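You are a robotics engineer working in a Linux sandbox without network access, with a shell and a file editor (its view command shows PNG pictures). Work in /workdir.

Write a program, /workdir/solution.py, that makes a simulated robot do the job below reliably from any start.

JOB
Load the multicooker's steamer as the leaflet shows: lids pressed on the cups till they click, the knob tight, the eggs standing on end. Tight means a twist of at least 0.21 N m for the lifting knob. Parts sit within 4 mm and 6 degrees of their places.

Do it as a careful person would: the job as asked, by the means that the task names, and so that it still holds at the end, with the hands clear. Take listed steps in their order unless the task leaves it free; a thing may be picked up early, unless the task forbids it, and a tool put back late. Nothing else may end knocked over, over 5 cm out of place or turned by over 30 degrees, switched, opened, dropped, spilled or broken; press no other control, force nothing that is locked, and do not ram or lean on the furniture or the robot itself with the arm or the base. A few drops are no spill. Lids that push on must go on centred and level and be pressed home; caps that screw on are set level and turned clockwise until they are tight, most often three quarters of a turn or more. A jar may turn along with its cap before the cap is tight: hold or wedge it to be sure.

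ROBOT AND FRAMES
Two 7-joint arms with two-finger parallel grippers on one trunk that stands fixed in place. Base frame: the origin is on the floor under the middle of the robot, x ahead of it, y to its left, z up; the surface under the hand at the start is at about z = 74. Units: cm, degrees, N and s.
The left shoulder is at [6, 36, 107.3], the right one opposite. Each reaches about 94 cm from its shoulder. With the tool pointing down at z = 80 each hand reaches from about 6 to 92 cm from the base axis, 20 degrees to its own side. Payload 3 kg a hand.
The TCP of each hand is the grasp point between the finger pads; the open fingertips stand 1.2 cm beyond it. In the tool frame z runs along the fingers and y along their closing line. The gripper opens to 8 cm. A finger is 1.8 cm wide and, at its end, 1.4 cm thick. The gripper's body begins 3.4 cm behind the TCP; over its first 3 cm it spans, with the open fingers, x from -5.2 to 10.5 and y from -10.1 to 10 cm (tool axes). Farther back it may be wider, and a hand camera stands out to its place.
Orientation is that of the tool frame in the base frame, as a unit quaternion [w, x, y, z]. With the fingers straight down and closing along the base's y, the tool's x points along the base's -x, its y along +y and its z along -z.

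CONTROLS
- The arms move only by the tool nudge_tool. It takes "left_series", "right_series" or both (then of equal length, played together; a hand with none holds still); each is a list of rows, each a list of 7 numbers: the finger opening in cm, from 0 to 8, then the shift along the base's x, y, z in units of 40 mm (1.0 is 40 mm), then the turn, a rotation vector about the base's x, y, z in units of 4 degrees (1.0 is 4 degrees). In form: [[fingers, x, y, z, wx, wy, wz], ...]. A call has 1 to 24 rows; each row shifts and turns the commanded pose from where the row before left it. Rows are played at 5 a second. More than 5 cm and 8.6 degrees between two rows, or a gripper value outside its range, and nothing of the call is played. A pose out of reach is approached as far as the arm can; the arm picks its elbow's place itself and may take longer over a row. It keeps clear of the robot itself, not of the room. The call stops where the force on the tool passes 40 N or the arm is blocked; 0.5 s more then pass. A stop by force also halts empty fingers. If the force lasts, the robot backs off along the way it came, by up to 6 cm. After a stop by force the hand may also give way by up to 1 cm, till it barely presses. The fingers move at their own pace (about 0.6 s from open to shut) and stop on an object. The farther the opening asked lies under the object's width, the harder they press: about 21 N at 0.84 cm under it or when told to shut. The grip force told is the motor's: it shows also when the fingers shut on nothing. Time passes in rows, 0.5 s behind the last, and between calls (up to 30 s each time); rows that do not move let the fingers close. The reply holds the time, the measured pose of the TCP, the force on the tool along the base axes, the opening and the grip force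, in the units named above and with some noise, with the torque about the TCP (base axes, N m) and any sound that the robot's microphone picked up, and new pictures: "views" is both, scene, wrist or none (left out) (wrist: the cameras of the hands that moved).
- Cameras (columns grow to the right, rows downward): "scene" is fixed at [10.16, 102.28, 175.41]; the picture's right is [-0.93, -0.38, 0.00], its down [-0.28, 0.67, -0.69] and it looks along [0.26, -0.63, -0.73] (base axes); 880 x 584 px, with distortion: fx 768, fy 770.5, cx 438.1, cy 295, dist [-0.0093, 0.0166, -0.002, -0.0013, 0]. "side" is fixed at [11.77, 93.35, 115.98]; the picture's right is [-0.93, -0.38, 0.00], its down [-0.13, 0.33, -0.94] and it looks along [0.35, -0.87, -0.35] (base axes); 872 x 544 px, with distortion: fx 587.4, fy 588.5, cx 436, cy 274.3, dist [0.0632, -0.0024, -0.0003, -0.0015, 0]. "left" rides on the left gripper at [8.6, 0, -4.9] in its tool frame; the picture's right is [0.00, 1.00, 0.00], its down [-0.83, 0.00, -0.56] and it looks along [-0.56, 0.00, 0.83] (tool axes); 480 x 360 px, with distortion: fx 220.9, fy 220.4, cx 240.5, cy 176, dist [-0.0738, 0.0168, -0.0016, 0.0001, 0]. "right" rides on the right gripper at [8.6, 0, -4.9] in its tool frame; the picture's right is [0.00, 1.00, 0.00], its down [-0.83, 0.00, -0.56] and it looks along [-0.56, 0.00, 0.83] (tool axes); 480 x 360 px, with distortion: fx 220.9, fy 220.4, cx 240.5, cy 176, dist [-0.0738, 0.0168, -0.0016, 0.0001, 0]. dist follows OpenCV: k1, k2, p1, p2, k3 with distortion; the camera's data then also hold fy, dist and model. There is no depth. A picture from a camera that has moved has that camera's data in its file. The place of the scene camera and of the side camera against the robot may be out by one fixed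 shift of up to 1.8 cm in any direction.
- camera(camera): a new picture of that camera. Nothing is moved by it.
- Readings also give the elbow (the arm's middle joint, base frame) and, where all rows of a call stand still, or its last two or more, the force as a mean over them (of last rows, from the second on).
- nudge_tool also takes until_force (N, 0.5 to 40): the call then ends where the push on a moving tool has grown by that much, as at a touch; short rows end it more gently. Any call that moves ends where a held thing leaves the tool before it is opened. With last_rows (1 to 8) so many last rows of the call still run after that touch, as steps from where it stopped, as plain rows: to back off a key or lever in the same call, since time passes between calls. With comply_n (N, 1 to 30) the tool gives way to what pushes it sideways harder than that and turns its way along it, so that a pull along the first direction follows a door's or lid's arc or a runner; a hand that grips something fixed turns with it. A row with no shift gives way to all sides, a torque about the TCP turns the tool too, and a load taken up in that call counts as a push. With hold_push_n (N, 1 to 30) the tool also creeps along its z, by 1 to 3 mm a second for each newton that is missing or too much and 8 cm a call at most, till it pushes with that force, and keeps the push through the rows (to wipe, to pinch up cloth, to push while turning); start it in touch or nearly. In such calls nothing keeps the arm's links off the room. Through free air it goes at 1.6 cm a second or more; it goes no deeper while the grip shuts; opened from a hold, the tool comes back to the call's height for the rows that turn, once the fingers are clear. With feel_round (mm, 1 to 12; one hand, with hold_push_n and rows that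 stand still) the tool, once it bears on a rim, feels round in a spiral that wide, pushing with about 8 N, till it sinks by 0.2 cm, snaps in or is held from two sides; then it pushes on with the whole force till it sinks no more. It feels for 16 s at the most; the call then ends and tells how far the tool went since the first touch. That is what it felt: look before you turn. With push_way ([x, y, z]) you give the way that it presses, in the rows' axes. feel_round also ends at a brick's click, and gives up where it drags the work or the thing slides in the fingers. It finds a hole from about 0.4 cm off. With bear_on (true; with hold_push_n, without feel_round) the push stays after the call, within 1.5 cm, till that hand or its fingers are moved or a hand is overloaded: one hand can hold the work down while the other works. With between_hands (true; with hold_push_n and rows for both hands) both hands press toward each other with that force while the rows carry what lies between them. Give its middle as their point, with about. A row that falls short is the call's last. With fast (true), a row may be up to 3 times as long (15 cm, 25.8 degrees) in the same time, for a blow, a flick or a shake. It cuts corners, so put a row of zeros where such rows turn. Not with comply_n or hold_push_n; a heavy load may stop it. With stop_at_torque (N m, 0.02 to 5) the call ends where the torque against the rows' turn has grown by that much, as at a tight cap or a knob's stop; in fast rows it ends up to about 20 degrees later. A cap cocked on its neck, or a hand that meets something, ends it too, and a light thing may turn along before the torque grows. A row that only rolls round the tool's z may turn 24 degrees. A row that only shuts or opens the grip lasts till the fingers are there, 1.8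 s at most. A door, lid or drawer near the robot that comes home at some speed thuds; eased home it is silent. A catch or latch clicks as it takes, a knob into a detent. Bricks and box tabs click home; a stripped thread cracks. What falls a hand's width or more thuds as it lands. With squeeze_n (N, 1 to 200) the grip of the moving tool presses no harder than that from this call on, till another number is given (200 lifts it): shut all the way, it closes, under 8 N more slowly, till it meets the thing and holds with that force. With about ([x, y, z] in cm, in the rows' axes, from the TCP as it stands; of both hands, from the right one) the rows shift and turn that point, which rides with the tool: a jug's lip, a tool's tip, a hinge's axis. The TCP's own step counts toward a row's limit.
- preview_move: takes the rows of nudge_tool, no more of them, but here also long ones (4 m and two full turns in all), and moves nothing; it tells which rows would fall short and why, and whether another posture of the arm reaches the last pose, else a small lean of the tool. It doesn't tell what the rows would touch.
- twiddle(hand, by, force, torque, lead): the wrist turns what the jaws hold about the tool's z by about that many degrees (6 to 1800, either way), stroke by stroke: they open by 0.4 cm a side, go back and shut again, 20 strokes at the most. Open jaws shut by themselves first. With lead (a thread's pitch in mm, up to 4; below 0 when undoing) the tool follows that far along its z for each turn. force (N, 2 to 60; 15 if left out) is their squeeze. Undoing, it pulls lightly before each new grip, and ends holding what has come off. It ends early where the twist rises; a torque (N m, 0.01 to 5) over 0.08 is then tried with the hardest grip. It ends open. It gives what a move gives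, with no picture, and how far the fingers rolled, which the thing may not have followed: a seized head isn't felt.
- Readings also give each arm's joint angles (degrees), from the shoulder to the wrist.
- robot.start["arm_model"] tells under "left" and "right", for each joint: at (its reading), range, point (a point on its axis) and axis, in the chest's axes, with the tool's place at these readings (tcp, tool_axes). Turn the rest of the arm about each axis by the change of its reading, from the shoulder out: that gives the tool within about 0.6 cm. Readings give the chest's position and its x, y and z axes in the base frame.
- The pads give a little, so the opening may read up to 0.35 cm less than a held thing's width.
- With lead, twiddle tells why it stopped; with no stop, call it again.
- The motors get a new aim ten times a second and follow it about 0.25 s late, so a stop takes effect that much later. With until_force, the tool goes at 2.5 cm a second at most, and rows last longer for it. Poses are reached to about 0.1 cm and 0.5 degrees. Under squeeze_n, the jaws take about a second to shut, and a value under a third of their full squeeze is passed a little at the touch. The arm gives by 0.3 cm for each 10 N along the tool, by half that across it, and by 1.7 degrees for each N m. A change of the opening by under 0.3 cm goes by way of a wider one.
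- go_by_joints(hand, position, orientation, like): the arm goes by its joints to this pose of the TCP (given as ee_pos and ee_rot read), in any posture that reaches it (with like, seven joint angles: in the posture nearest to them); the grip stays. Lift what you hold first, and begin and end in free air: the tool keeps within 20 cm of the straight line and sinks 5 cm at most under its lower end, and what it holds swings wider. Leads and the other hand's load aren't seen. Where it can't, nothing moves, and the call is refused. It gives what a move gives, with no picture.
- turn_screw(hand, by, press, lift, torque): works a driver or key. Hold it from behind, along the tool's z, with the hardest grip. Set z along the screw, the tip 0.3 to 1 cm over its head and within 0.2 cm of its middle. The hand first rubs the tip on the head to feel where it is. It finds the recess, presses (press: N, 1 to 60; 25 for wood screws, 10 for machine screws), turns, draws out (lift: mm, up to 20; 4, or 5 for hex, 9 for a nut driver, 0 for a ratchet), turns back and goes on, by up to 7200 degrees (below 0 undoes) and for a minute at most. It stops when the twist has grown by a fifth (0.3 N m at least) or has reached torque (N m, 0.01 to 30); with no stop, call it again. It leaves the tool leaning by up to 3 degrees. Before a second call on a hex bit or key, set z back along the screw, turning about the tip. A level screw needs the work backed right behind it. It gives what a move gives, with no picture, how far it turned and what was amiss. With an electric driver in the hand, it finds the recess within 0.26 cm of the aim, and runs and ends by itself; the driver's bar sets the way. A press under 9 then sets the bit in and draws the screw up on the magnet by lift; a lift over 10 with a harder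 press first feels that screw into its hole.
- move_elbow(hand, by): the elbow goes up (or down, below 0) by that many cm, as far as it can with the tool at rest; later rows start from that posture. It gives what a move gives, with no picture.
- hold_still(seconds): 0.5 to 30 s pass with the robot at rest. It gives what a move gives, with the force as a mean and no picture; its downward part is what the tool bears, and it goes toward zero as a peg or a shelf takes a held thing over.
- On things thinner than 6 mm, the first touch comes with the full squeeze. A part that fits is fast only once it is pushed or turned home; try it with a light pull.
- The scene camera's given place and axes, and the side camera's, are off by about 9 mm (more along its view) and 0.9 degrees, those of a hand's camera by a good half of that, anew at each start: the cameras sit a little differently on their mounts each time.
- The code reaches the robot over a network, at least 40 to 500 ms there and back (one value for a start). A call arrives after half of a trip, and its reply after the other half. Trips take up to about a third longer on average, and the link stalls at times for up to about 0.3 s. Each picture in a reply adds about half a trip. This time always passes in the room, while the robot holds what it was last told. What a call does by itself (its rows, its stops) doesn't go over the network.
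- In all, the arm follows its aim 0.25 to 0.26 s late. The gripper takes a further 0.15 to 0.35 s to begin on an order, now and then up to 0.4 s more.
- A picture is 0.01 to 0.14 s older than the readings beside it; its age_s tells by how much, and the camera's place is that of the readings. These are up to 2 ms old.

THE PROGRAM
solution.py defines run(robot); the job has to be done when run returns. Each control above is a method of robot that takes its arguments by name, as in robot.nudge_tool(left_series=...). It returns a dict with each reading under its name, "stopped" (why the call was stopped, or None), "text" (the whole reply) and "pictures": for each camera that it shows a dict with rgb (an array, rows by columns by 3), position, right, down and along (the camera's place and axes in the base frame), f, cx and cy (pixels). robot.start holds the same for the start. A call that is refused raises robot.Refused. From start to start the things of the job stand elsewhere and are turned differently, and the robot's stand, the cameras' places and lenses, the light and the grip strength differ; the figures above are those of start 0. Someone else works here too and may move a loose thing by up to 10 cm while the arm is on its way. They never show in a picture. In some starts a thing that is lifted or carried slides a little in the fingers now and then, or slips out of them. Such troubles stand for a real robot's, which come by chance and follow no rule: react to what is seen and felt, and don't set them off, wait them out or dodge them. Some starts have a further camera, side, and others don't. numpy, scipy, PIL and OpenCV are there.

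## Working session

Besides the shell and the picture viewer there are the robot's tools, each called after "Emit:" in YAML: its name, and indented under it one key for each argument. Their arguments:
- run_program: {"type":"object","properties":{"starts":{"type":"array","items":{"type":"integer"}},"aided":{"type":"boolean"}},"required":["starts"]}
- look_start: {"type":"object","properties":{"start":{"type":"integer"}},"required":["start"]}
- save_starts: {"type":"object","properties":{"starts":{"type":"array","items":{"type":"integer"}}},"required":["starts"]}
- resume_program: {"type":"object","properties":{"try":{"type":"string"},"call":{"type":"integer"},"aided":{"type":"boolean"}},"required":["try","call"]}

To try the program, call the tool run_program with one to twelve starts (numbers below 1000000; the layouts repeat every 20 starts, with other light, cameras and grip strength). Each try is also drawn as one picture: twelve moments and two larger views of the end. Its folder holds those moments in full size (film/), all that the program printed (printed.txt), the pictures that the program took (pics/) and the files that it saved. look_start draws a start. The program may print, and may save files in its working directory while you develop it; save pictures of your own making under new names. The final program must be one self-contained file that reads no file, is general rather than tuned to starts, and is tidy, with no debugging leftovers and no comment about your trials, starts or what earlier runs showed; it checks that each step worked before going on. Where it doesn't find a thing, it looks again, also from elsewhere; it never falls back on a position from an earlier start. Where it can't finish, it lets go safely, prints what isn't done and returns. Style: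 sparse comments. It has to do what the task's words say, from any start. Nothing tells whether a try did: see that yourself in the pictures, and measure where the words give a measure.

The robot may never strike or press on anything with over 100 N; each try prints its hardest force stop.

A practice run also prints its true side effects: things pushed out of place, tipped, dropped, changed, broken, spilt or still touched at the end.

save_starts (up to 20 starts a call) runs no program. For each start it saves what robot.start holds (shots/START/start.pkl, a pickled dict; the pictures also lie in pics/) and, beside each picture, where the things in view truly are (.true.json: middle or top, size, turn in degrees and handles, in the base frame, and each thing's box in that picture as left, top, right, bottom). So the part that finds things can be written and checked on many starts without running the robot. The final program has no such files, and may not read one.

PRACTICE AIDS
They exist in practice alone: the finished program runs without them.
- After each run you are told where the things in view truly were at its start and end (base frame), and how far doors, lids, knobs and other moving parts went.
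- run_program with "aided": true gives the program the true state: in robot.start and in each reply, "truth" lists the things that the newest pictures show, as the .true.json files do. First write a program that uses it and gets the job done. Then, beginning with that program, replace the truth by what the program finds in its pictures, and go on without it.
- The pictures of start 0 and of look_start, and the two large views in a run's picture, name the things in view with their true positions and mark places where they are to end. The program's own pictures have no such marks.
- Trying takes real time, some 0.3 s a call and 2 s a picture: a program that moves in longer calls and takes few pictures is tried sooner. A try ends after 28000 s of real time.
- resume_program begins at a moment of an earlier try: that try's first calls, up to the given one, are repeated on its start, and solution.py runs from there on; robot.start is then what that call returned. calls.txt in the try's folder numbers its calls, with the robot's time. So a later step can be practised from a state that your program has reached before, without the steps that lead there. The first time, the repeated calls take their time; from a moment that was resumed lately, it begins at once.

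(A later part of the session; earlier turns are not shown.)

```bash
cd /workdir && cat src/a_head.py && cat src/c_motion.py
```

```text
"""Loads the two-tier steamer: cups, lids, sleeve, rack, knob, eggs. Lengths in cm, angles in degrees."""
from collections import namedtuple
from functools import cached_property
from itertools import product

import cv2
import numpy as np
from scipy import ndimage
from scipy.optimize import least_squares
from scipy.spatial.transform import Rotation

UP = np.array([0., 0., 1.])


def unit(v):
    return v / (np.linalg.norm(v, axis=-1, keepdims=True) + 1e-12)


def norm(v):
    return float(np.linalg.norm(v))


def wrap(angle, period=360):
    return (angle + period / 2) % period - period / 2


def bearing(v):
    return float(np.degrees(np.arctan2(v[1], v[0])))


def polar(radius, angle, z=0.):
    a = np.radians(angle)
    return np.stack(np.broadcast_arrays(radius * np.cos(a), radius * np.sin(a), z), -1)


def turn(vector):
    return Rotation.from_rotvec(np.radians(vector)).as_matrix()


def turn_of(R):
    return np.degrees(Rotation.from_matrix(R).as_rotvec())


def spin(yaw):
    return turn(UP * yaw)


def tool(yaw, pitch=0.):
    """Fingers down; a positive pitch points them back under the camera."""
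    return spin(yaw) @ turn([0, pitch, 0]) @ np.diag([-1., 1., -1.])


def yaw_of(R):
    return bearing(R[:, 1]) - 90


# ---------------------------------------------------------------- moving

class Mishap(Exception):
    """A step went wrong and may be tried again."""


def pose(p, R):
    return Thing('tool', p, R)


def raised(at, height):
    return Thing(at.kind, at.p + UP * height, at.R, at.load)


def backed(at, distance):
    """A tool pose drawn back upward, square to the fingers' closing line."""
    return pose(at.p + distance * unit(UP - at.R[:, 1] * at.R[2, 1]), at.R)


def angle_between(a, b):
    return norm(turn_of(a.R @ b.R.T))


def block(xs, ys, behind):
    points = grid(*[np.linspace(a, b, 2 + int(b - a)) for a, b in (xs, ys, behind)])
    shell = ((points == points.min(0)) | (points == points.max(0)))[:, :2].any(1) | (points[:, 2] == behind[0])
    return np.unique(points[shell], axis=0) * [1, 1, -1]


HOUSING = np.vstack([block((-2.9, 2.9), (-10.1, 10.1), (3.4, 3.4)), block((-2.9, 2.9), (-10.1, 10.1), (7, 7))[::3],
                     block((-5.3, -2.7), (-1.6, 1.6), (4.5, 7)), block((7.3, 10.7), (-1.7, 1.7), (4.9, 7.5)),
                     *[polar(5.5, np.arange(0, 360, 20), -behind) for behind in (11, 16, 22)]])


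def gripper(opening, held=None):
    """Points on the surface of the hand and of what it holds, in the tool frame."""
    fingers = [grid(np.array([-1, 0, 1]) * np.interp(h, [.5, 2.3], [.9, 1.1]),
                    np.outer([-1, 1], opening / 2 + np.array([0, .5, 1]) * np.interp(h, [.5, 2.3], [1.4, 2.6])), [-h])
               for h in np.linspace(-1.25, 3, 8)]
    return np.vstack(fingers + [HOUSING] + ([held.skin()] if held else []))


def columns_near(points, columns):
    nearest = np.clip(columns[:, :2], points[:, :2].min(0), points[:, :2].max(0))
    return columns[np.abs(columns[:, :2] - nearest).max(1) < columns[:, 2] + 3]


def offsets_to(points, columns):
    """Each point's distance from each column's wall, and its height over the column's top."""
    aside = np.hypot(points[:, :1] - columns[:, 0], points[:, 1:2] - columns[:, 1]) - columns[:, 2]
    return aside, points[:, 2:] - columns[:, 3]


def clearances(points, columns):
    """The points' distance, up to 3, from each obstacle. columns: x, y, radius, top and the obstacle's number."""
    gaps, near = np.full(int(columns[-1, 4]) + 1, 3.), columns_near(points, columns)
    aside, above = offsets_to(points[points[:, 2] < near[:, 3].max(initial=0) + 3], near)
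    np.minimum.at(gaps, near[:, 4].astype(int), np.hypot(np.maximum(aside, 0), np.maximum(above, 0)).min(0, initial=3))
    return gaps


class Hand:
    def __init__(self, robot, side):
        self.robot, self.side, self.sign = robot, side, 1 if side == 'left' else -1
        self.shoulder = np.array([6., 36. * self.sign, 107.3])
        self.opening, self.sounds = 8., ''
        self.held = self.dropped = None
        self.mount, self.wood = np.zeros(6), np.zeros(3, np.float32)
        self.read(robot.start)

    def read(self, reply):
        w, x, y, z = reply[self.side + '_ee_rot']
        self.at = pose(reply[self.side + '_ee_pos'], Rotation.from_quat([x, y, z, w]).as_matrix())
        self.gap, self.joints, self.reply = reply[self.side + '_finger_gap'], reply[self.side + '_joint angles'], reply
        self.sounds += str(reply.get('heard') or '')

    def call(self, control, **arguments):
        """Returns why the call was stopped, if it was."""
        try:
            self.read(getattr(self.robot, control)(**arguments))
        except self.robot.Refused as refusal:
            raise Mishap('a move was refused (%s)' % refusal)
        stop = self.reply['stopped'] or ''
        if self.held and ('left the tool' in stop or self.gap < GRIPS[self.held.kind].width * .6):
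            self.dropped, self.held = self.load(), None
            raise Mishap('the %s slipped out of the fingers' % self.dropped.kind)
        return stop

    def load(self):
        return self.at.carrying(self.held)

    def heading(self, at):
        """The tool's yaw, counted so that the wrist's stop is never crossed."""
        middle = bearing(at.p - self.shoulder) - 45 * self.sign
        return middle + wrap(yaw_of(at.R) - middle)

    def strain(self, at):
        """How awkward a pose is for the arm; infinite out of reach."""
        inward = at.local(self.shoulder) * [1, 1, 0]
        wrist = at.world(8.8 * unit(inward) - 20.7 * UP) - self.shoulder
        span, twist = norm(wrist), (self.heading(at) - bearing(at.p - self.shoulder)) * self.sign
        if not (19.5 < span < 71 and -190 < twist < 100):
            return np.inf
        droop = np.arccos((span ** 2 + 39.3 ** 2 - 32.7 ** 2) / (2 * 39.3 * span)) - np.arcsin(wrist[2] / span)
        ahead, aside, up = at.R[:, 2] @ spin(bearing(wrist)) @ turn([0, np.degrees(droop) + 12, 0])
        bend = bearing([ahead, -up])
        # With the tool nearly in line with the forearm, a small lean to the side flips the wrist.
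        flip = max(12 - bend, 0) * min(1.5 * abs(aside), .25) + max(-bend, 0) / 15
        across = max(-self.sign * at.p[1], 0)
        return (max(span - 66, 27 - span, 0) / 3) ** 2 + ((twist + 10) / 90) ** 2 + (across / 20) ** 3 + flip ** 2

    @property
    def wound_up(self):
        return abs(self.joints[2]) > 65 or abs(self.joints[4]) > 75

    def between(self, a, b, fractions):
        """Poses on the way from a to b; the way bends round the shoulder."""
        first, last = self.heading(a), self.heading(b)
        lean = spin(-first) @ a.R
        change = turn_of(spin(-last) @ b.R @ lean.T)
        nearest = min(norm((a.p - self.shoulder)[:2]), norm((b.p - self.shoulder)[:2]), 34)
        poses = []
        for t in fractions:
            p = a.p + t * (b.p - a.p)
            out = (p - self.shoulder) * [1, 1, 0]
            poses.append(pose(p + unit(out) * max(nearest - norm(out), 0),
                              spin(first + t * (last - first)) @ turn(t * change) @ lean))
        return poses

    def eased(self, a, b):
        t = np.linspace(0, 1, 21)
        rows = np.array(self.rows(self.between(a, b, t), a))
        shifts, turns = np.linalg.norm(rows[:, 1:4], axis=1), np.linalg.norm(rows[:, 4:], axis=1)
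        time = np.cumsum(np.maximum(shifts / (.45 if self.held else 1), turns / 1.85))
        s = np.linspace(0, 1, 3 + int(1.5 * time[-1]))[1:]
        return self.between(a, b, np.interp(s * s * (3 - 2 * s) * time[-1], time, t)) if time[-1] > .005 else []

    def rows(self, poses, start=None):
        return [[float(x) for x in (self.opening, *(b.p - a.p) / 4, *turn_of(b.R @ a.R.T) / 4)]
                for a, b in zip([start or self.at] + poses, poses)]

    def follow(self, poses, **options):
        """Plays the poses, one a row; tells whether it got through without a stop."""
        rows = self.rows(poses)
        return not any(self.call('nudge_tool', **{self.side + '_series': rows[k:k + 24]}, **options)
                       for k in range(0, len(rows), 24))

    def rest(self, rows, **options):
        self.follow([self.at] * rows, **options)

    def look(self):
        self.rest(1, views='wrist')
        return View(self.reply, self.side, self.mount, self.wood)

    def move(self, *stops):
        poses = [p for a, b in zip((self.at,) + stops, stops) for p in self.eased(a, b)]
        if poses and not self.follow(poses + [stops[-1]]):
            raise Mishap('the %s arm was stopped on its way' % self.side)

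    def settle(self, target, within):
        """Corrects the pose, but not against resistance."""
        for _ in range(4):
            if norm((target.p - self.at.p) * [1, 1, .5]) < within and angle_between(target, self.at) < 8 * within:
                break
            if not self.follow(self.eased(self.at, target) + [target], until_force=8):
                break

    def reaches(self, *stops):
        fractions = np.linspace(0, 1, 1 + 24 // len(stops))[1:]
        poses = [p for a, b in zip((self.at,) + stops, stops) for p in self.between(a, b, fractions)]
        try:
            return 'fall short' not in self.robot.preview_move(**{self.side + '_series': self.rows(poses)})['text']
        except self.robot.Refused:
            return True

    def unwind(self):
        """Returns to a plain posture, with the tool where it is."""
        azimuth = bearing(self.at.p - self.shoulder)
        self.call('go_by_joints', hand=self.side, position=self.reply[self.side + '_ee_pos'],
                  orientation=self.reply[self.side + '_ee_rot'],
                  like=[self.sign * -azimuth, -30, 0, 155, 0, 55, self.sign * (self.heading(self.at) - azimuth)])

    def creep(self, target, force, step):
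        """Goes straight to target until the push grows by force; tells whether it got there."""
        count = 1 + int(norm(target.p - self.at.p) / step + angle_between(target, self.at) / 4)
        return self.follow(self.between(self.at, target, np.arange(1, count + 1) / count), until_force=force)

    def lower(self, target, force, step, enough=.15):
        """Creeps down to target, past mere grazes; tells how far over it the tool ends."""
        for attempt in range(5):
            before = self.at.p[2]
            arrived = self.creep(target, force, step)
            if arrived or self.at.p[2] - target.p[2] < enough or (attempt and before - self.at.p[2] < .15):
                break
            step = min(step, .15)
        return self.at.p[2] - target.p[2]

    def nestle(self, floor):
        """Pushes down lightly and gives way sideways, till the held part has centred itself."""
        for attempt in range(4):
            before = self.at.p[2]
            self.rest(8, hold_push_n=4, comply_n=1, push_way=[0, 0, -1])
            if before - self.at.p[2] < .1 or self.at.p[2] < floor:
                break

    def feel_round(self):
        self.rest(3, hold_push_n=8, feel_round=3, push_way=[0, 0, -1])

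    def set_fingers(self, opening, squeeze=200):
        self.opening = opening
        self.rest(2, squeeze_n=squeeze)

    def twiddle(self, angle, calls, **options):
        """Turns a screw cap till something stops it, and unwinds the open hand afterwards."""
        start = self.at
        any(self.call('twiddle', hand=self.side, by=angle, force=15, lead=float(np.sign(angle)), **options)
            for _ in range(calls))
        self.opening = max(self.gap, 4.8)
        self.rest(1)
        rough = self.sign * (self.joints[6] - self.joints[0] - self.joints[2])
        back = self.heading(start) - rough - wrap(yaw_of(self.at.R) - rough)
        self.follow([pose(self.at.p, spin(a) @ self.at.R) for a in np.linspace(0, back, 2 + int(abs(back) / 8))])
```

```bash
cd /workdir && cat src/b_vision.py
```

```text
# ---------------------------------------------------------------- the parts

SEATS = polar(5.6, 45 + 90 * np.arange(4), .4)
DOTS = (SEATS[:, None] + np.vstack([[0, 0, 0], polar(1.4, 45 * np.arange(8))])).reshape(-1, 3)
HOLES = polar(6.2, 60 * np.arange(6))
EGG_RADII, EGG_MIDDLE, EGG_TAPER = np.array([2.18, 2.18, 2.84]), np.array([0, 0, 2.84]), .105
SYMMETRY = {'base': 90, 'rack': 60}

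# Stacked cylinders (radius, from, to), measured from the foot.
SOLIDS = {
    'base': [(9.2, 0, 1.6), (.65, 1.6, 10.2), (.25, 10.2, 11.4)],
    'cup': [(2.65, 0, 4.2)],
    'lid': [(2.33, 0, .5), (2.75, .5, .8), (.8, .8, 2.3)],
    'sleeve': [(1.25, 0, 6.8)],
    'rack': [(9., 0, .4), (1.4, .4, 2.)],
    'knob': [(.87, 0, 2.8), (1.55, 2.8, 4.1), (1.3, 4.1, 4.4)],
    'egg': [(1.2, 0, 5.68), (1.6, .5, 5.35), (1.95, 1.1, 4.9), (2.19, 1.9, 4.3)],
    'cell': [(3.4, 0, 2.1)],
}
# Circular edges (x, y, z, radius, face); face is 1 on a top, -1 on a bottom, 0 on a wall.
RINGS = {
    'base': [(0, 0, 1.6, 9.2, 1)] + [(x, y, 1.6, 2.75, 1) for x, y, _ in SEATS],
    'cup': [(0, 0, 4.18, 2.65, 1), (0, 0, 4.16, 2.34, 1), (0, 0, 3.44, 2.64, 0), (0, 0, .29, 2.62, -1)],
    'lid': [(0, 0, .78, 2.75, 1), (0, 0, .5, 2.75, -1), (0, 0, 2.3, .76, 1)],
    'sleeve': [(0, 0, 6.8, 1.25, 1), (0, 0, 6.8, .85, 1), (0, 0, 0, 1.25, -1)],
    'rack': [(0, 0, .4, 9., 1), (0, 0, 2., 1.42, 1)] + [(x, y, .4, 1.78, 1) for x, y, _ in HOLES],
    'knob': [(0, 0, 4.4, 1.3, 1), (0, 0, 2.85, 1.56, -1), (0, 0, 1.15, .78, 0), (0, 0, 0, .87, -1)],
}
SIDES = {
    'base': [(.65, 1.6, 10.2)],
    'cup': [(2.62, .5, 4.2)],
    'lid': [(.82, .9, 2.2)],
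    'sleeve': [(1.25, 0, 6.8)],
    'rack': [],
    'knob': [(.8, 1.1, 2.3), (1.55, 2.85, 4.1)],
}
# Redness and blueness against the table's, and their spread.
TINTS = {
    'base': (-.16, .17, .1), 'rack': (-.16, .17, .1), 'knob': (-.16, .17, .1), 'sleeve': (-.14, .15, .1),
    'cup': (.11, -.29, .11), 'lid': (-.8, .13, .3), 'egg': (.11, -.13, .07),
    'tray': (-.3, .27, .07), 'leaflet': (-.16, .15, .08),
}
# Where that colour shows: a circle's radius and height.
SWATCHES = {'base': (8.8, 1.6), 'rack': (3.2, .4), 'cup': (.8, 3.7), 'lid': (1.9, .8), 'sleeve': (.5, 3.4),
            'knob': (.7, 3.4), 'egg': (1., 2.85)}


def egg_shell(directions):
    """Maps the unit sphere to an egg that stands on its pointed end."""
    return directions * EGG_RADII * (1 + directions[:, 2:] * [EGG_TAPER, EGG_TAPER, 0]) + EGG_MIDDLE


class Thing:
    def __init__(self, kind, p, R=np.eye(3), load=()):
        self.kind, self.p, self.R, self.load = kind, np.array(p, float), R, list(load)
        self.score = 0.

    def world(self, local):
        return self.p + np.asarray(local, float) @ self.R.T

    def local(self, points):
        return (points - self.p) @ self.R

    def carrying(self, other):
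        """Takes a thing from this one's frame to the robot's."""
        return Thing(other.kind, self.world(other.p), self.R @ other.R)

    def relative(self, other):
        return Thing(other.kind, self.local(other.p), self.R.T @ other.R)

    def parts(self):
        return [Thing(self.kind, self.p, self.R)] + [self.carrying(thing) for thing in self.load]

    @property
    def height(self):
        return max(top for _, _, top in SOLIDS[self.kind])

    @property
    def radius(self):
        return max(r for r, _, _ in SOLIDS[self.kind])

    @property
    def middle(self):
        return self.world(UP * self.height / 2)

    @property
    def tilt(self):
        return float(np.degrees(np.arccos(np.clip(self.R[2, 2], -1, 1))))

    def moved(self, shift, rotation=(0, 0, 0)):
        Q = turn(rotation)
        return Thing(self.kind, self.middle + shift + Q @ (self.p - self.middle), Q @ self.R, self.load)

    def swatch(self):
        radius, z = SWATCHES[self.kind]
        return self.world(polar(radius, np.arange(0, 360, 45), z))

    def own_edges(self, eye, spacing):
        e = self.local(eye)
        if self.kind == 'egg':
            e = (e - EGG_MIDDLE) / EGG_RADII
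            a = unit(np.cross(e, [.31, .95, .03]))
            b = unit(np.cross(e, a))
            c = polar(1, np.linspace(0, 360, int(15 / spacing), endpoint=False))
            P = self.world(egg_shell(e / (e @ e) + np.sqrt(max(1 - 1 / (e @ e), 0)) * (c[:, :1] * a + c[:, 1:2] * b)))
            return P, unit(np.roll(P, 1, 0) - np.roll(P, -1, 0))
        P, T = [], []
        for x, y, z, r, face in RINGS[self.kind]:
            out = polar(1, np.linspace(0, 360, max(6, int(6.3 * r / spacing)), endpoint=False))
            out = out[(out @ (e - [x, y, z]) > r) | (face * (e[2] - z) > 0)]
            P.append(out * r + [x, y, z])
            T.append(np.cross(UP, out))
        for r, low, high in SIDES[self.kind]:
            if norm(e[:2]) > 1.5 * r:
                z = np.arange(low + spacing / 2, high, spacing)
                for sign in (-1, 1):
                    P.append(polar(r, bearing(e) + sign * np.degrees(np.arccos(r / norm(e[:2]))), z))
                    T.append(np.tile(UP, (len(z), 1)))
        return self.world(np.vstack(P)), np.vstack(T) @ self.R.T

    def outline(self, eye, spacing, others=()):
        """Points and tangents of the edges in sight from eye."""
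        parts, found = self.parts(), []
        for part in parts:
            P, T = part.own_edges(eye, spacing)
            seen = np.ones(len(P), bool) if part.kind == 'egg' else ~part.hides(P, eye, -.15)
            for other in parts + list(others):
                if other is not part:
                    seen &= ~other.hides(P, eye, -.02)
            found.append((P[seen], T[seen]))
        return tuple(np.vstack(a) for a in zip(*found))

    def hides(self, points, eye, margin):
        a = self.local(points)
        d = self.local(eye) - a
        dd, ad = (d[:, :2] ** 2).sum(1) + 1e-9, (a[:, :2] * d[:, :2]).sum(1)
        hidden = np.zeros(len(a), bool)
        for r, low, high in SOLIDS[self.kind]:
            root = np.sqrt(np.maximum(ad ** 2 - dd * ((a[:, :2] ** 2).sum(1) - (r + margin) ** 2), 0))
            slab = (np.array([[low - margin], [high + margin]]) - a[:, 2]) / (d[:, 2] + 1e-9)
            enter = np.maximum(np.maximum((-ad - root) / dd, slab.min(0)), 0)
            hidden |= np.minimum(np.minimum((-ad + root) / dd, slab.max(0)), 1) > enter + 1e-6
        return hidden

    def columns(self):
        """Upright cylinders (x, y, radius, top) that cover the thing."""
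        lean, found = np.sin(np.radians(self.tilt)), []
        for r, low, high in SOLIDS[self.kind]:
            for z in np.linspace(high, low, 1 + int(2 * (high - low) * lean)):
                x, y, level = self.world(UP * z)
                found.append((x, y, max(r, .7), level + r * lean))
        return np.array(found)

    def skin(self):
        return self.world(np.vstack([polar(r, np.linspace(0, 360, 8 + int(5 * r)), z)
                                     for r, low, high in SOLIDS[self.kind] for z in (low, high)]))


# ---------------------------------------------------------------- seeing

CAMERA_AT = np.array([8.6, 0, -4.86])
CAMERA_AXES = Rotation.from_matrix([[0, -.8263, -.5632], [1, 0, 0], [0, -.5632, .8263]]).as_matrix()


def grid(xs, ys, zs):
    return np.stack(np.meshgrid(xs, ys, zs, indexing='ij'), -1).reshape(-1, 3).astype(float)


def sample(image, uv):
    flat = np.ascontiguousarray(uv, np.float32).reshape(len(uv), -1, 2)
    return cv2.remap(image, flat, None, cv2.INTER_LINEAR).reshape(uv.shape[:-1] + image.shape[2:])


class View:
    """A wrist picture. mount: the camera's shift and turn on its holder; wood: the table's colour in it."""

    def __init__(self, reply, side, mount, wood):
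        picture = reply['pictures'][side]
        self.reply, self.side, self.wood, self.likenesses = reply, side, wood, {}
        self.focal = np.float32([picture['f'], picture.get('fy', picture['f'])])
        self.centre = np.float32([picture['cx'], picture['cy']])
        self.dist = [float(k) for k in picture.get('dist', np.zeros(5))]
        axes = Rotation.from_matrix(np.array([picture[k] for k in ('right', 'down', 'along')]).T).as_matrix()
        self.tool = Thing('tool', reply[side + '_ee_pos'], axes @ CAMERA_AXES.T)
        self.eye, self.R = self.tool.world(CAMERA_AT) + axes @ mount[:3], axes @ turn(mount[3:])

    def project(self, points):
        q = (points - self.eye.astype(points.dtype)) @ self.R.astype(points.dtype)
        depth = np.maximum(q[..., 2], .4 * np.hypot(q[..., 0], q[..., 1]) + .01)
        x, y = q[..., 0] / depth, q[..., 1] / depth
        k1, k2, p1, p2, k3 = self.dist
        rr = x * x + y * y
        gain = 1 + rr * (k1 + rr * (k2 + rr * k3)) + 2 * (p1 * y + p2 * x)
        return np.stack([x * gain + p2 * rr, y * gain + p1 * rr], -1) * self.focal + self.centre

    def pixel(self, point):
        return norm(point - self.eye) / float(self.focal[0])

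    @cached_property
    def rgb(self):
        return self.reply['pictures'][self.side]['rgb'].astype(np.float32)

    @cached_property
    def clear(self):
        """1 where neither the border nor a finger is in the way."""
        mask = np.zeros(self.rgb.shape[:2], np.float32)
        mask[3:-8, 3:-3] = 1
        half = self.reply[self.side + '_finger_gap'] / 2
        for sign in (-1, 1):
            cuts = [grid((-x, x), (sign * (half + inner), sign * (half + outer)), [z]) for x, inner, outer, z in
                    ((1, -.1, 1.5, 1.25), (1.1, -.1, 1.7, -.7), (1.2, .6, 2.8, -2.4), (1.3, .2, 2.9, -3.6))]
            for a, b in zip(cuts, cuts[1:]):
                uv = self.project(self.tool.world(np.vstack([a, b])))
                cv2.fillConvexPoly(mask, cv2.convexHull(uv.round().astype(np.int32)), 0)
        return mask

    @cached_property
    def colour(self):
        """Log brightness, redness and blueness."""
        light = np.log(cv2.GaussianBlur(self.rgb, (0, 0), .7) + 6).mean(2)
        r, g, b = np.log(cv2.GaussianBlur(self.rgb, (0, 0), 1) + 25).transpose(2, 0, 1)
        return np.dstack([light, r - g, b - g])

    @cached_property
    def edges(self):
        """Edge direction as a doubled angle, scaled by how distinct the edge is, and the clear mask."""
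        image = self.colour * np.float32([1, 2, 2])
        gx, gy = (cv2.Sobel(image, -1, a, 1 - a, scale=1 / 8) for a in (1, 0))
        power = (gx * gx + gy * gy).sum(2) + .05 ** 2
        field = np.dstack([(gx * gx - gy * gy).sum(2) / power, 2 * (gx * gy).sum(2) / power, np.ones_like(power)])
        return field * self.clear[..., None]

    def likeness(self, kind):
        """How much each pixel has the kind's colour, and the clear mask."""
        if kind not in self.likenesses:
            light, red, blue = (self.colour - self.wood).transpose(2, 0, 1)
            u, v, spread = TINTS[kind]
            like = np.exp(-.5 * ((red - u) ** 2 + (blue - v) ** 2) / spread ** 2)
            if kind in ('sleeve', 'knob'):
                like = np.maximum(like * np.clip(1.5 - 3 * light, 0, 1), np.clip(-1 - 2 * light, 0, 1))
            if kind == 'leaflet':
                like *= np.clip(.5 + 2 * light, 0, 1)
            self.likenesses[kind] = np.dstack([like * self.clear, self.clear]).astype(np.float32)
        return self.likenesses[kind]

    def contour(self, thing, others=(), spacing=None):
        """The thing's edge points in sight, with their pixels and the edge normals there."""
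        P, T = thing.outline(self.eye, spacing or max(2.5 * self.pixel(thing.middle), thing.radius / 25), others)
        uv = self.project(P)
        return P, uv, unit(self.project(P + .01 * T) - uv)[:, ::-1] * [1, -1]


def doubled(n):
    return np.stack([n[:, 0] ** 2 - n[:, 1] ** 2, 2 * n[:, 0] * n[:, 1]], -1)


def tint(kind, views, points):
    """How much the points of each row have the kind's colour."""
    total = sum(sample(view.likeness(kind), view.project(points)).mean(1) for view in views)
    return total[:, 0] / np.maximum(total[:, 1], .3)


def agreement(thing, views, others=()):
    """How well the pictures show the thing's edges: near 0 for nothing, near 1 for all."""
    total, count, whole = 0, 0, max(len(view.contour(thing)[0]) for view in views)
    for view in views:
        P, uv, n = view.contour(thing, others)
        if len(P):
            e = sample(view.edges, uv)
            total, count = total + (e[:, :2] * doubled(n)).sum(), count + e[:, 2].sum()
    return float(total / max(count + .1 * whole, .5 * whole, 1))


def scan(template, views, centre, span, count):
    """The best places for a thing of this height and attitude within span of centre."""
    low, high, side, z = centre[:2] - span, centre[:2] + span, 24, template.middle[2]
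    step = 1.8 * min(view.pixel(np.r_[centre[:2], z]) for view in views)
    step = min(step, .32)
    xs, ys = (a + step * np.arange(side * int((b - a) / step / side + 1)) for a, b in zip(low, high))
    score = np.zeros((len(xs), len(ys)))
    offsets = grid(*[(np.arange(side) - (side - 1) / 2) * step] * 2, [0]).astype(np.float32)
    fields = [cv2.GaussianBlur(view.edges, (0, 0), .8) for view in views]
    for i in range(0, len(xs), side):
        for j in range(0, len(ys), side):
            here = template.moved(np.array([xs[i:i + side].mean(), ys[j:j + side].mean(), z]) - template.middle)
            colour = tint(here.kind, views, offsets[:, None] + here.swatch().astype(np.float32))
            likely = np.nonzero(colour > .25)[0]
            if not len(likely):
                continue
            total, seen = np.zeros((2, side * side))
            for view, field in zip(views, fields):
                if sample(view.clear, view.project(here.middle + offsets[::25])).any() or here.radius > 5:
                    P, _, n = view.contour(here, spacing=.2 + here.radius / 7)
                    e = sample(field, view.project(offsets[likely, None] + P.astype(np.float32)))
                    total[likely] += (e[..., :2] * doubled(n)).sum(2).mean(1)
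                    seen[likely] += e[..., 2].mean(1)
            block = total / np.maximum(seen + .3, 1) * np.minimum(2 * colour, 1)
            score[i:i + side, j:j + side] = block.reshape(side, side)
    i, j = np.nonzero((score == ndimage.maximum_filter(score, int(2.5 / step) | 1)) & (score > .08))
    best = np.argsort(-score[i, j])[:count]
    return [template.moved(np.array([xs[i[k]], ys[j[k]], z]) - template.middle) for k in best]


def edge_offsets(view, uv, n, reach):
    """For each pixel the distance along n to the most likely edge, and a weight."""
    t = np.arange(-reach - 2, reach + 2.01, .25)
    path = uv[:, None] + t[None, :, None] * n[:, None]
    along = n[:, None, ::-1] * [1, -1]
    profile = sum(sample(view.rgb, path + k * along) for k in (-1, 0, 1)) / 3
    slope = np.linalg.norm(ndimage.gaussian_filter1d(profile, 2.4, axis=1, order=1), axis=2) * 4
    contrast = slope / (ndimage.gaussian_filter1d(profile.mean(2), 4, axis=1) + 10)
    peak = np.zeros(slope.shape, bool)
    peak[:, 1:-1] = (slope[:, 1:-1] > slope[:, :-2]) & (slope[:, 1:-1] >= slope[:, 2:])
    strength = contrast ** 2 / (contrast ** 2 + .12 ** 2)
    merit = peak * (np.abs(t) <= reach) * strength * np.exp(-.5 * (t / reach) ** 2)
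    rows, k = np.arange(len(uv)), merit.argmax(1).clip(1, len(t) - 2)
    a, b, c = (slope[rows, k + d] for d in (-1, 0, 1))
    offset = t[k] + .125 * np.clip((c - a) / np.maximum(2 * b - a - c, 1e-6), -1, 1)
    return offset, (merit[rows, k] > 0) * strength[rows, k] * (sample(view.clear, path[:, 8:-8:4]).min(1) > .99)


def fit(thing, views, slack, others=(), frame=np.eye(3), reaches=(3, 2, 1.5, 1.5)):
    """Lays the thing's edges on the pictures'. slack: how far it may be off, along and about frame's axes."""
    slack, x, now = np.array(slack, float), np.zeros(6), thing
    for reach in reaches:
        rows, misses, weights = [np.zeros((0, 6))], [[]], [[]]
        for view in views:
            P, uv, n = view.contour(now, others)
            if len(P):
                offset, weight = edge_offsets(view, uv, n, reach)
                pull = np.stack([((view.project(P + .01 * axis) - uv) * n).sum(1) / .01 for axis in frame.T], 1)
                rows.append(np.c_[pull, np.radians(np.cross((P - now.middle) @ frame, pull))] * slack)
                misses.append(offset)
                weights.append(weight / 4)
        J, miss, weight = np.vstack(rows), np.concatenate(misses), np.concatenate(weights)
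        step = np.zeros(6)
        for width in np.geomspace(reach, .6, 6):
            w = weight / (1 + ((miss - J @ step) / width) ** 2)
            step = np.linalg.solve(J.T @ (J * w[:, None]) + np.eye(6), J.T @ (miss * w) - x)
        x += step
        now = thing.moved(frame @ (x * slack)[:3], frame @ (x * slack)[3:])
    now.score = agreement(now, views, others)
    return now


def best_of(things, views, others=()):
    return max(things, key=lambda thing: agreement(thing, views, others))


def flat_map(kind, views, z):
    """The kind's colour on a level plane, one cell a centimetre from x = 10, y = -80."""
    points = grid(np.arange(10, 121), np.arange(-80, 81), [z])
    return tint(kind, views, points[:, None]).reshape(111, 161).astype(np.float32)


def find_patch(image, yaws, inside, outside):
    """Place and yaw at which a flat map is high on the points inside and low on those outside."""
    best = (.15, None, None)
    for yaw in yaws:
        kernel = np.zeros((61, 61), np.float32)
        for points, sign in ((inside, 1), (outside, -1)):
            i, j, _ = ((points @ spin(yaw).T).round().astype(int) + 30).T
            np.add.at(kernel, (i, j), sign / len(points))
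        score = cv2.filter2D(image, -1, kernel, borderType=cv2.BORDER_CONSTANT)
        i, j = np.unravel_index(score.argmax(), score.shape)
        if score[i, j] > best[0]:
            best = (score[i, j], np.array([i + 10., j - 80., 0]), yaw)
    return best[1:]


def find_tray(views, table):
    area = grid(np.arange(-12.25, 12.3, .5), np.arange(-8.75, 8.8, .5), [0])
    within = (np.abs(area[:, :2]) < [10.3, 6.9]).all(1)
    p, yaw = find_patch(flat_map('tray', views, table + 2), range(0, 180, 3), area[within], area[~within])
    return None if p is None else Thing('tray', p + UP * table, spin(yaw))


def find_leaflet(views, table):
    area = grid(np.arange(-2.75, 3, .5), np.arange(-23.75, 24, .5), [0])
    within = (area[:, 0] >= 0) & (np.abs(area[:, 1]) < 21)
    behind = flat_map('leaflet', views, table + .7) * (np.arange(10, 121) > 45)[:, None]
    p, yaw = find_patch(behind, range(-60, 61, 2), area[within], area[~within])
    return None if p is None else Thing('leaflet', p + UP * table, spin(yaw))


def dark_dots(view, size):
    light = view.colour[..., 0]
    blob = cv2.GaussianBlur(light, (0, 0), 1.2 * size) - cv2.GaussianBlur(light, (0, 0), .55 * size)
    y, x = np.nonzero((blob == ndimage.maximum_filter(blob, 5)) & (blob > .07) & (view.clear > 0))

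    def top(a, b, c):
        return (c - a) / (2 * np.maximum(2 * b - a - c, 1e-6))
    return np.c_[x + top(blob[y, x - 1], blob[y, x], blob[y, x + 1]),
                 y + top(blob[y - 1, x], blob[y, x], blob[y + 1, x])]


def pair_dots(expected, seen, search, tolerance):
    offsets = seen[None] - expected[:, None]
    shifts = np.vstack([[0, 0], offsets[np.linalg.norm(offsets, axis=2) < search]])
    apart = max((np.linalg.norm(offsets - shift, axis=2) for shift in shifts),
                key=lambda d: np.clip(1 - (d.min(1) / tolerance) ** 2, 0, 1).sum())
    near = apart.min(1) < tolerance
    return near, seen[apart.argmin(1)[near]]


def calibrate(views, base, base_slack):
    """The camera's mounting error and the base's pose, from the drain holes. Also tells whether they fit."""
    def unpack(x):
        return [View(v.reply, v.side, x[:6], v.wood) for v in views], base.moved(x[6:9], UP * x[9])

    def misses(x):
        cameras, at = unpack(x)
        return np.concatenate([(camera.project(at.world(DOTS[near])) - seen).ravel()
                               for camera, (near, seen) in zip(cameras, pairs)] + [.2 * x / slack])

    slack, x = np.r_[[.5] * 3, [.6] * 3, np.array([1, 1, 1, 3]) * base_slack], np.zeros(10)
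    dots = [np.vstack([[-99, -99], dark_dots(view, .28 / view.pixel(base.p))]) for view in views]
    for search, tolerance in ((28, 3.5), (12, 2.5), (0, 1.5), (0, 1)):
        cameras, at = unpack(x)
        pairs = [pair_dots(c.project(at.world(DOTS)), d, search, tolerance) for c, d in zip(cameras, dots)]
        x = least_squares(misses, x, loss='cauchy', f_scale=tolerance / 3).x
    good = np.median([near.sum() for near, _ in pairs]) >= 16 and np.median(np.abs(misses(x))) < .25
    return x[:6], unpack(x)[1], good


def hexagon_agreement(base, views):
    """How well the post shows a hexagon with a corner on the base's x axis."""
    corners = polar(.69, 60 * np.arange(7), 10.1)
    along = np.repeat(np.diff(corners, axis=0), 5, 0)
    P = base.world(np.repeat(corners[:6], 5, 0) + along * np.tile(np.linspace(.15, .85, 5), 6)[:, None])
    total = 0
    for view in views:
        uv = view.project(P)
        n = unit(view.project(P + .01 * along @ base.R.T) - uv)[:, ::-1] * [1, -1]
        total += (sample(view.edges, uv)[:, :2] * doubled(n)).sum(1).mean()
    return total
```

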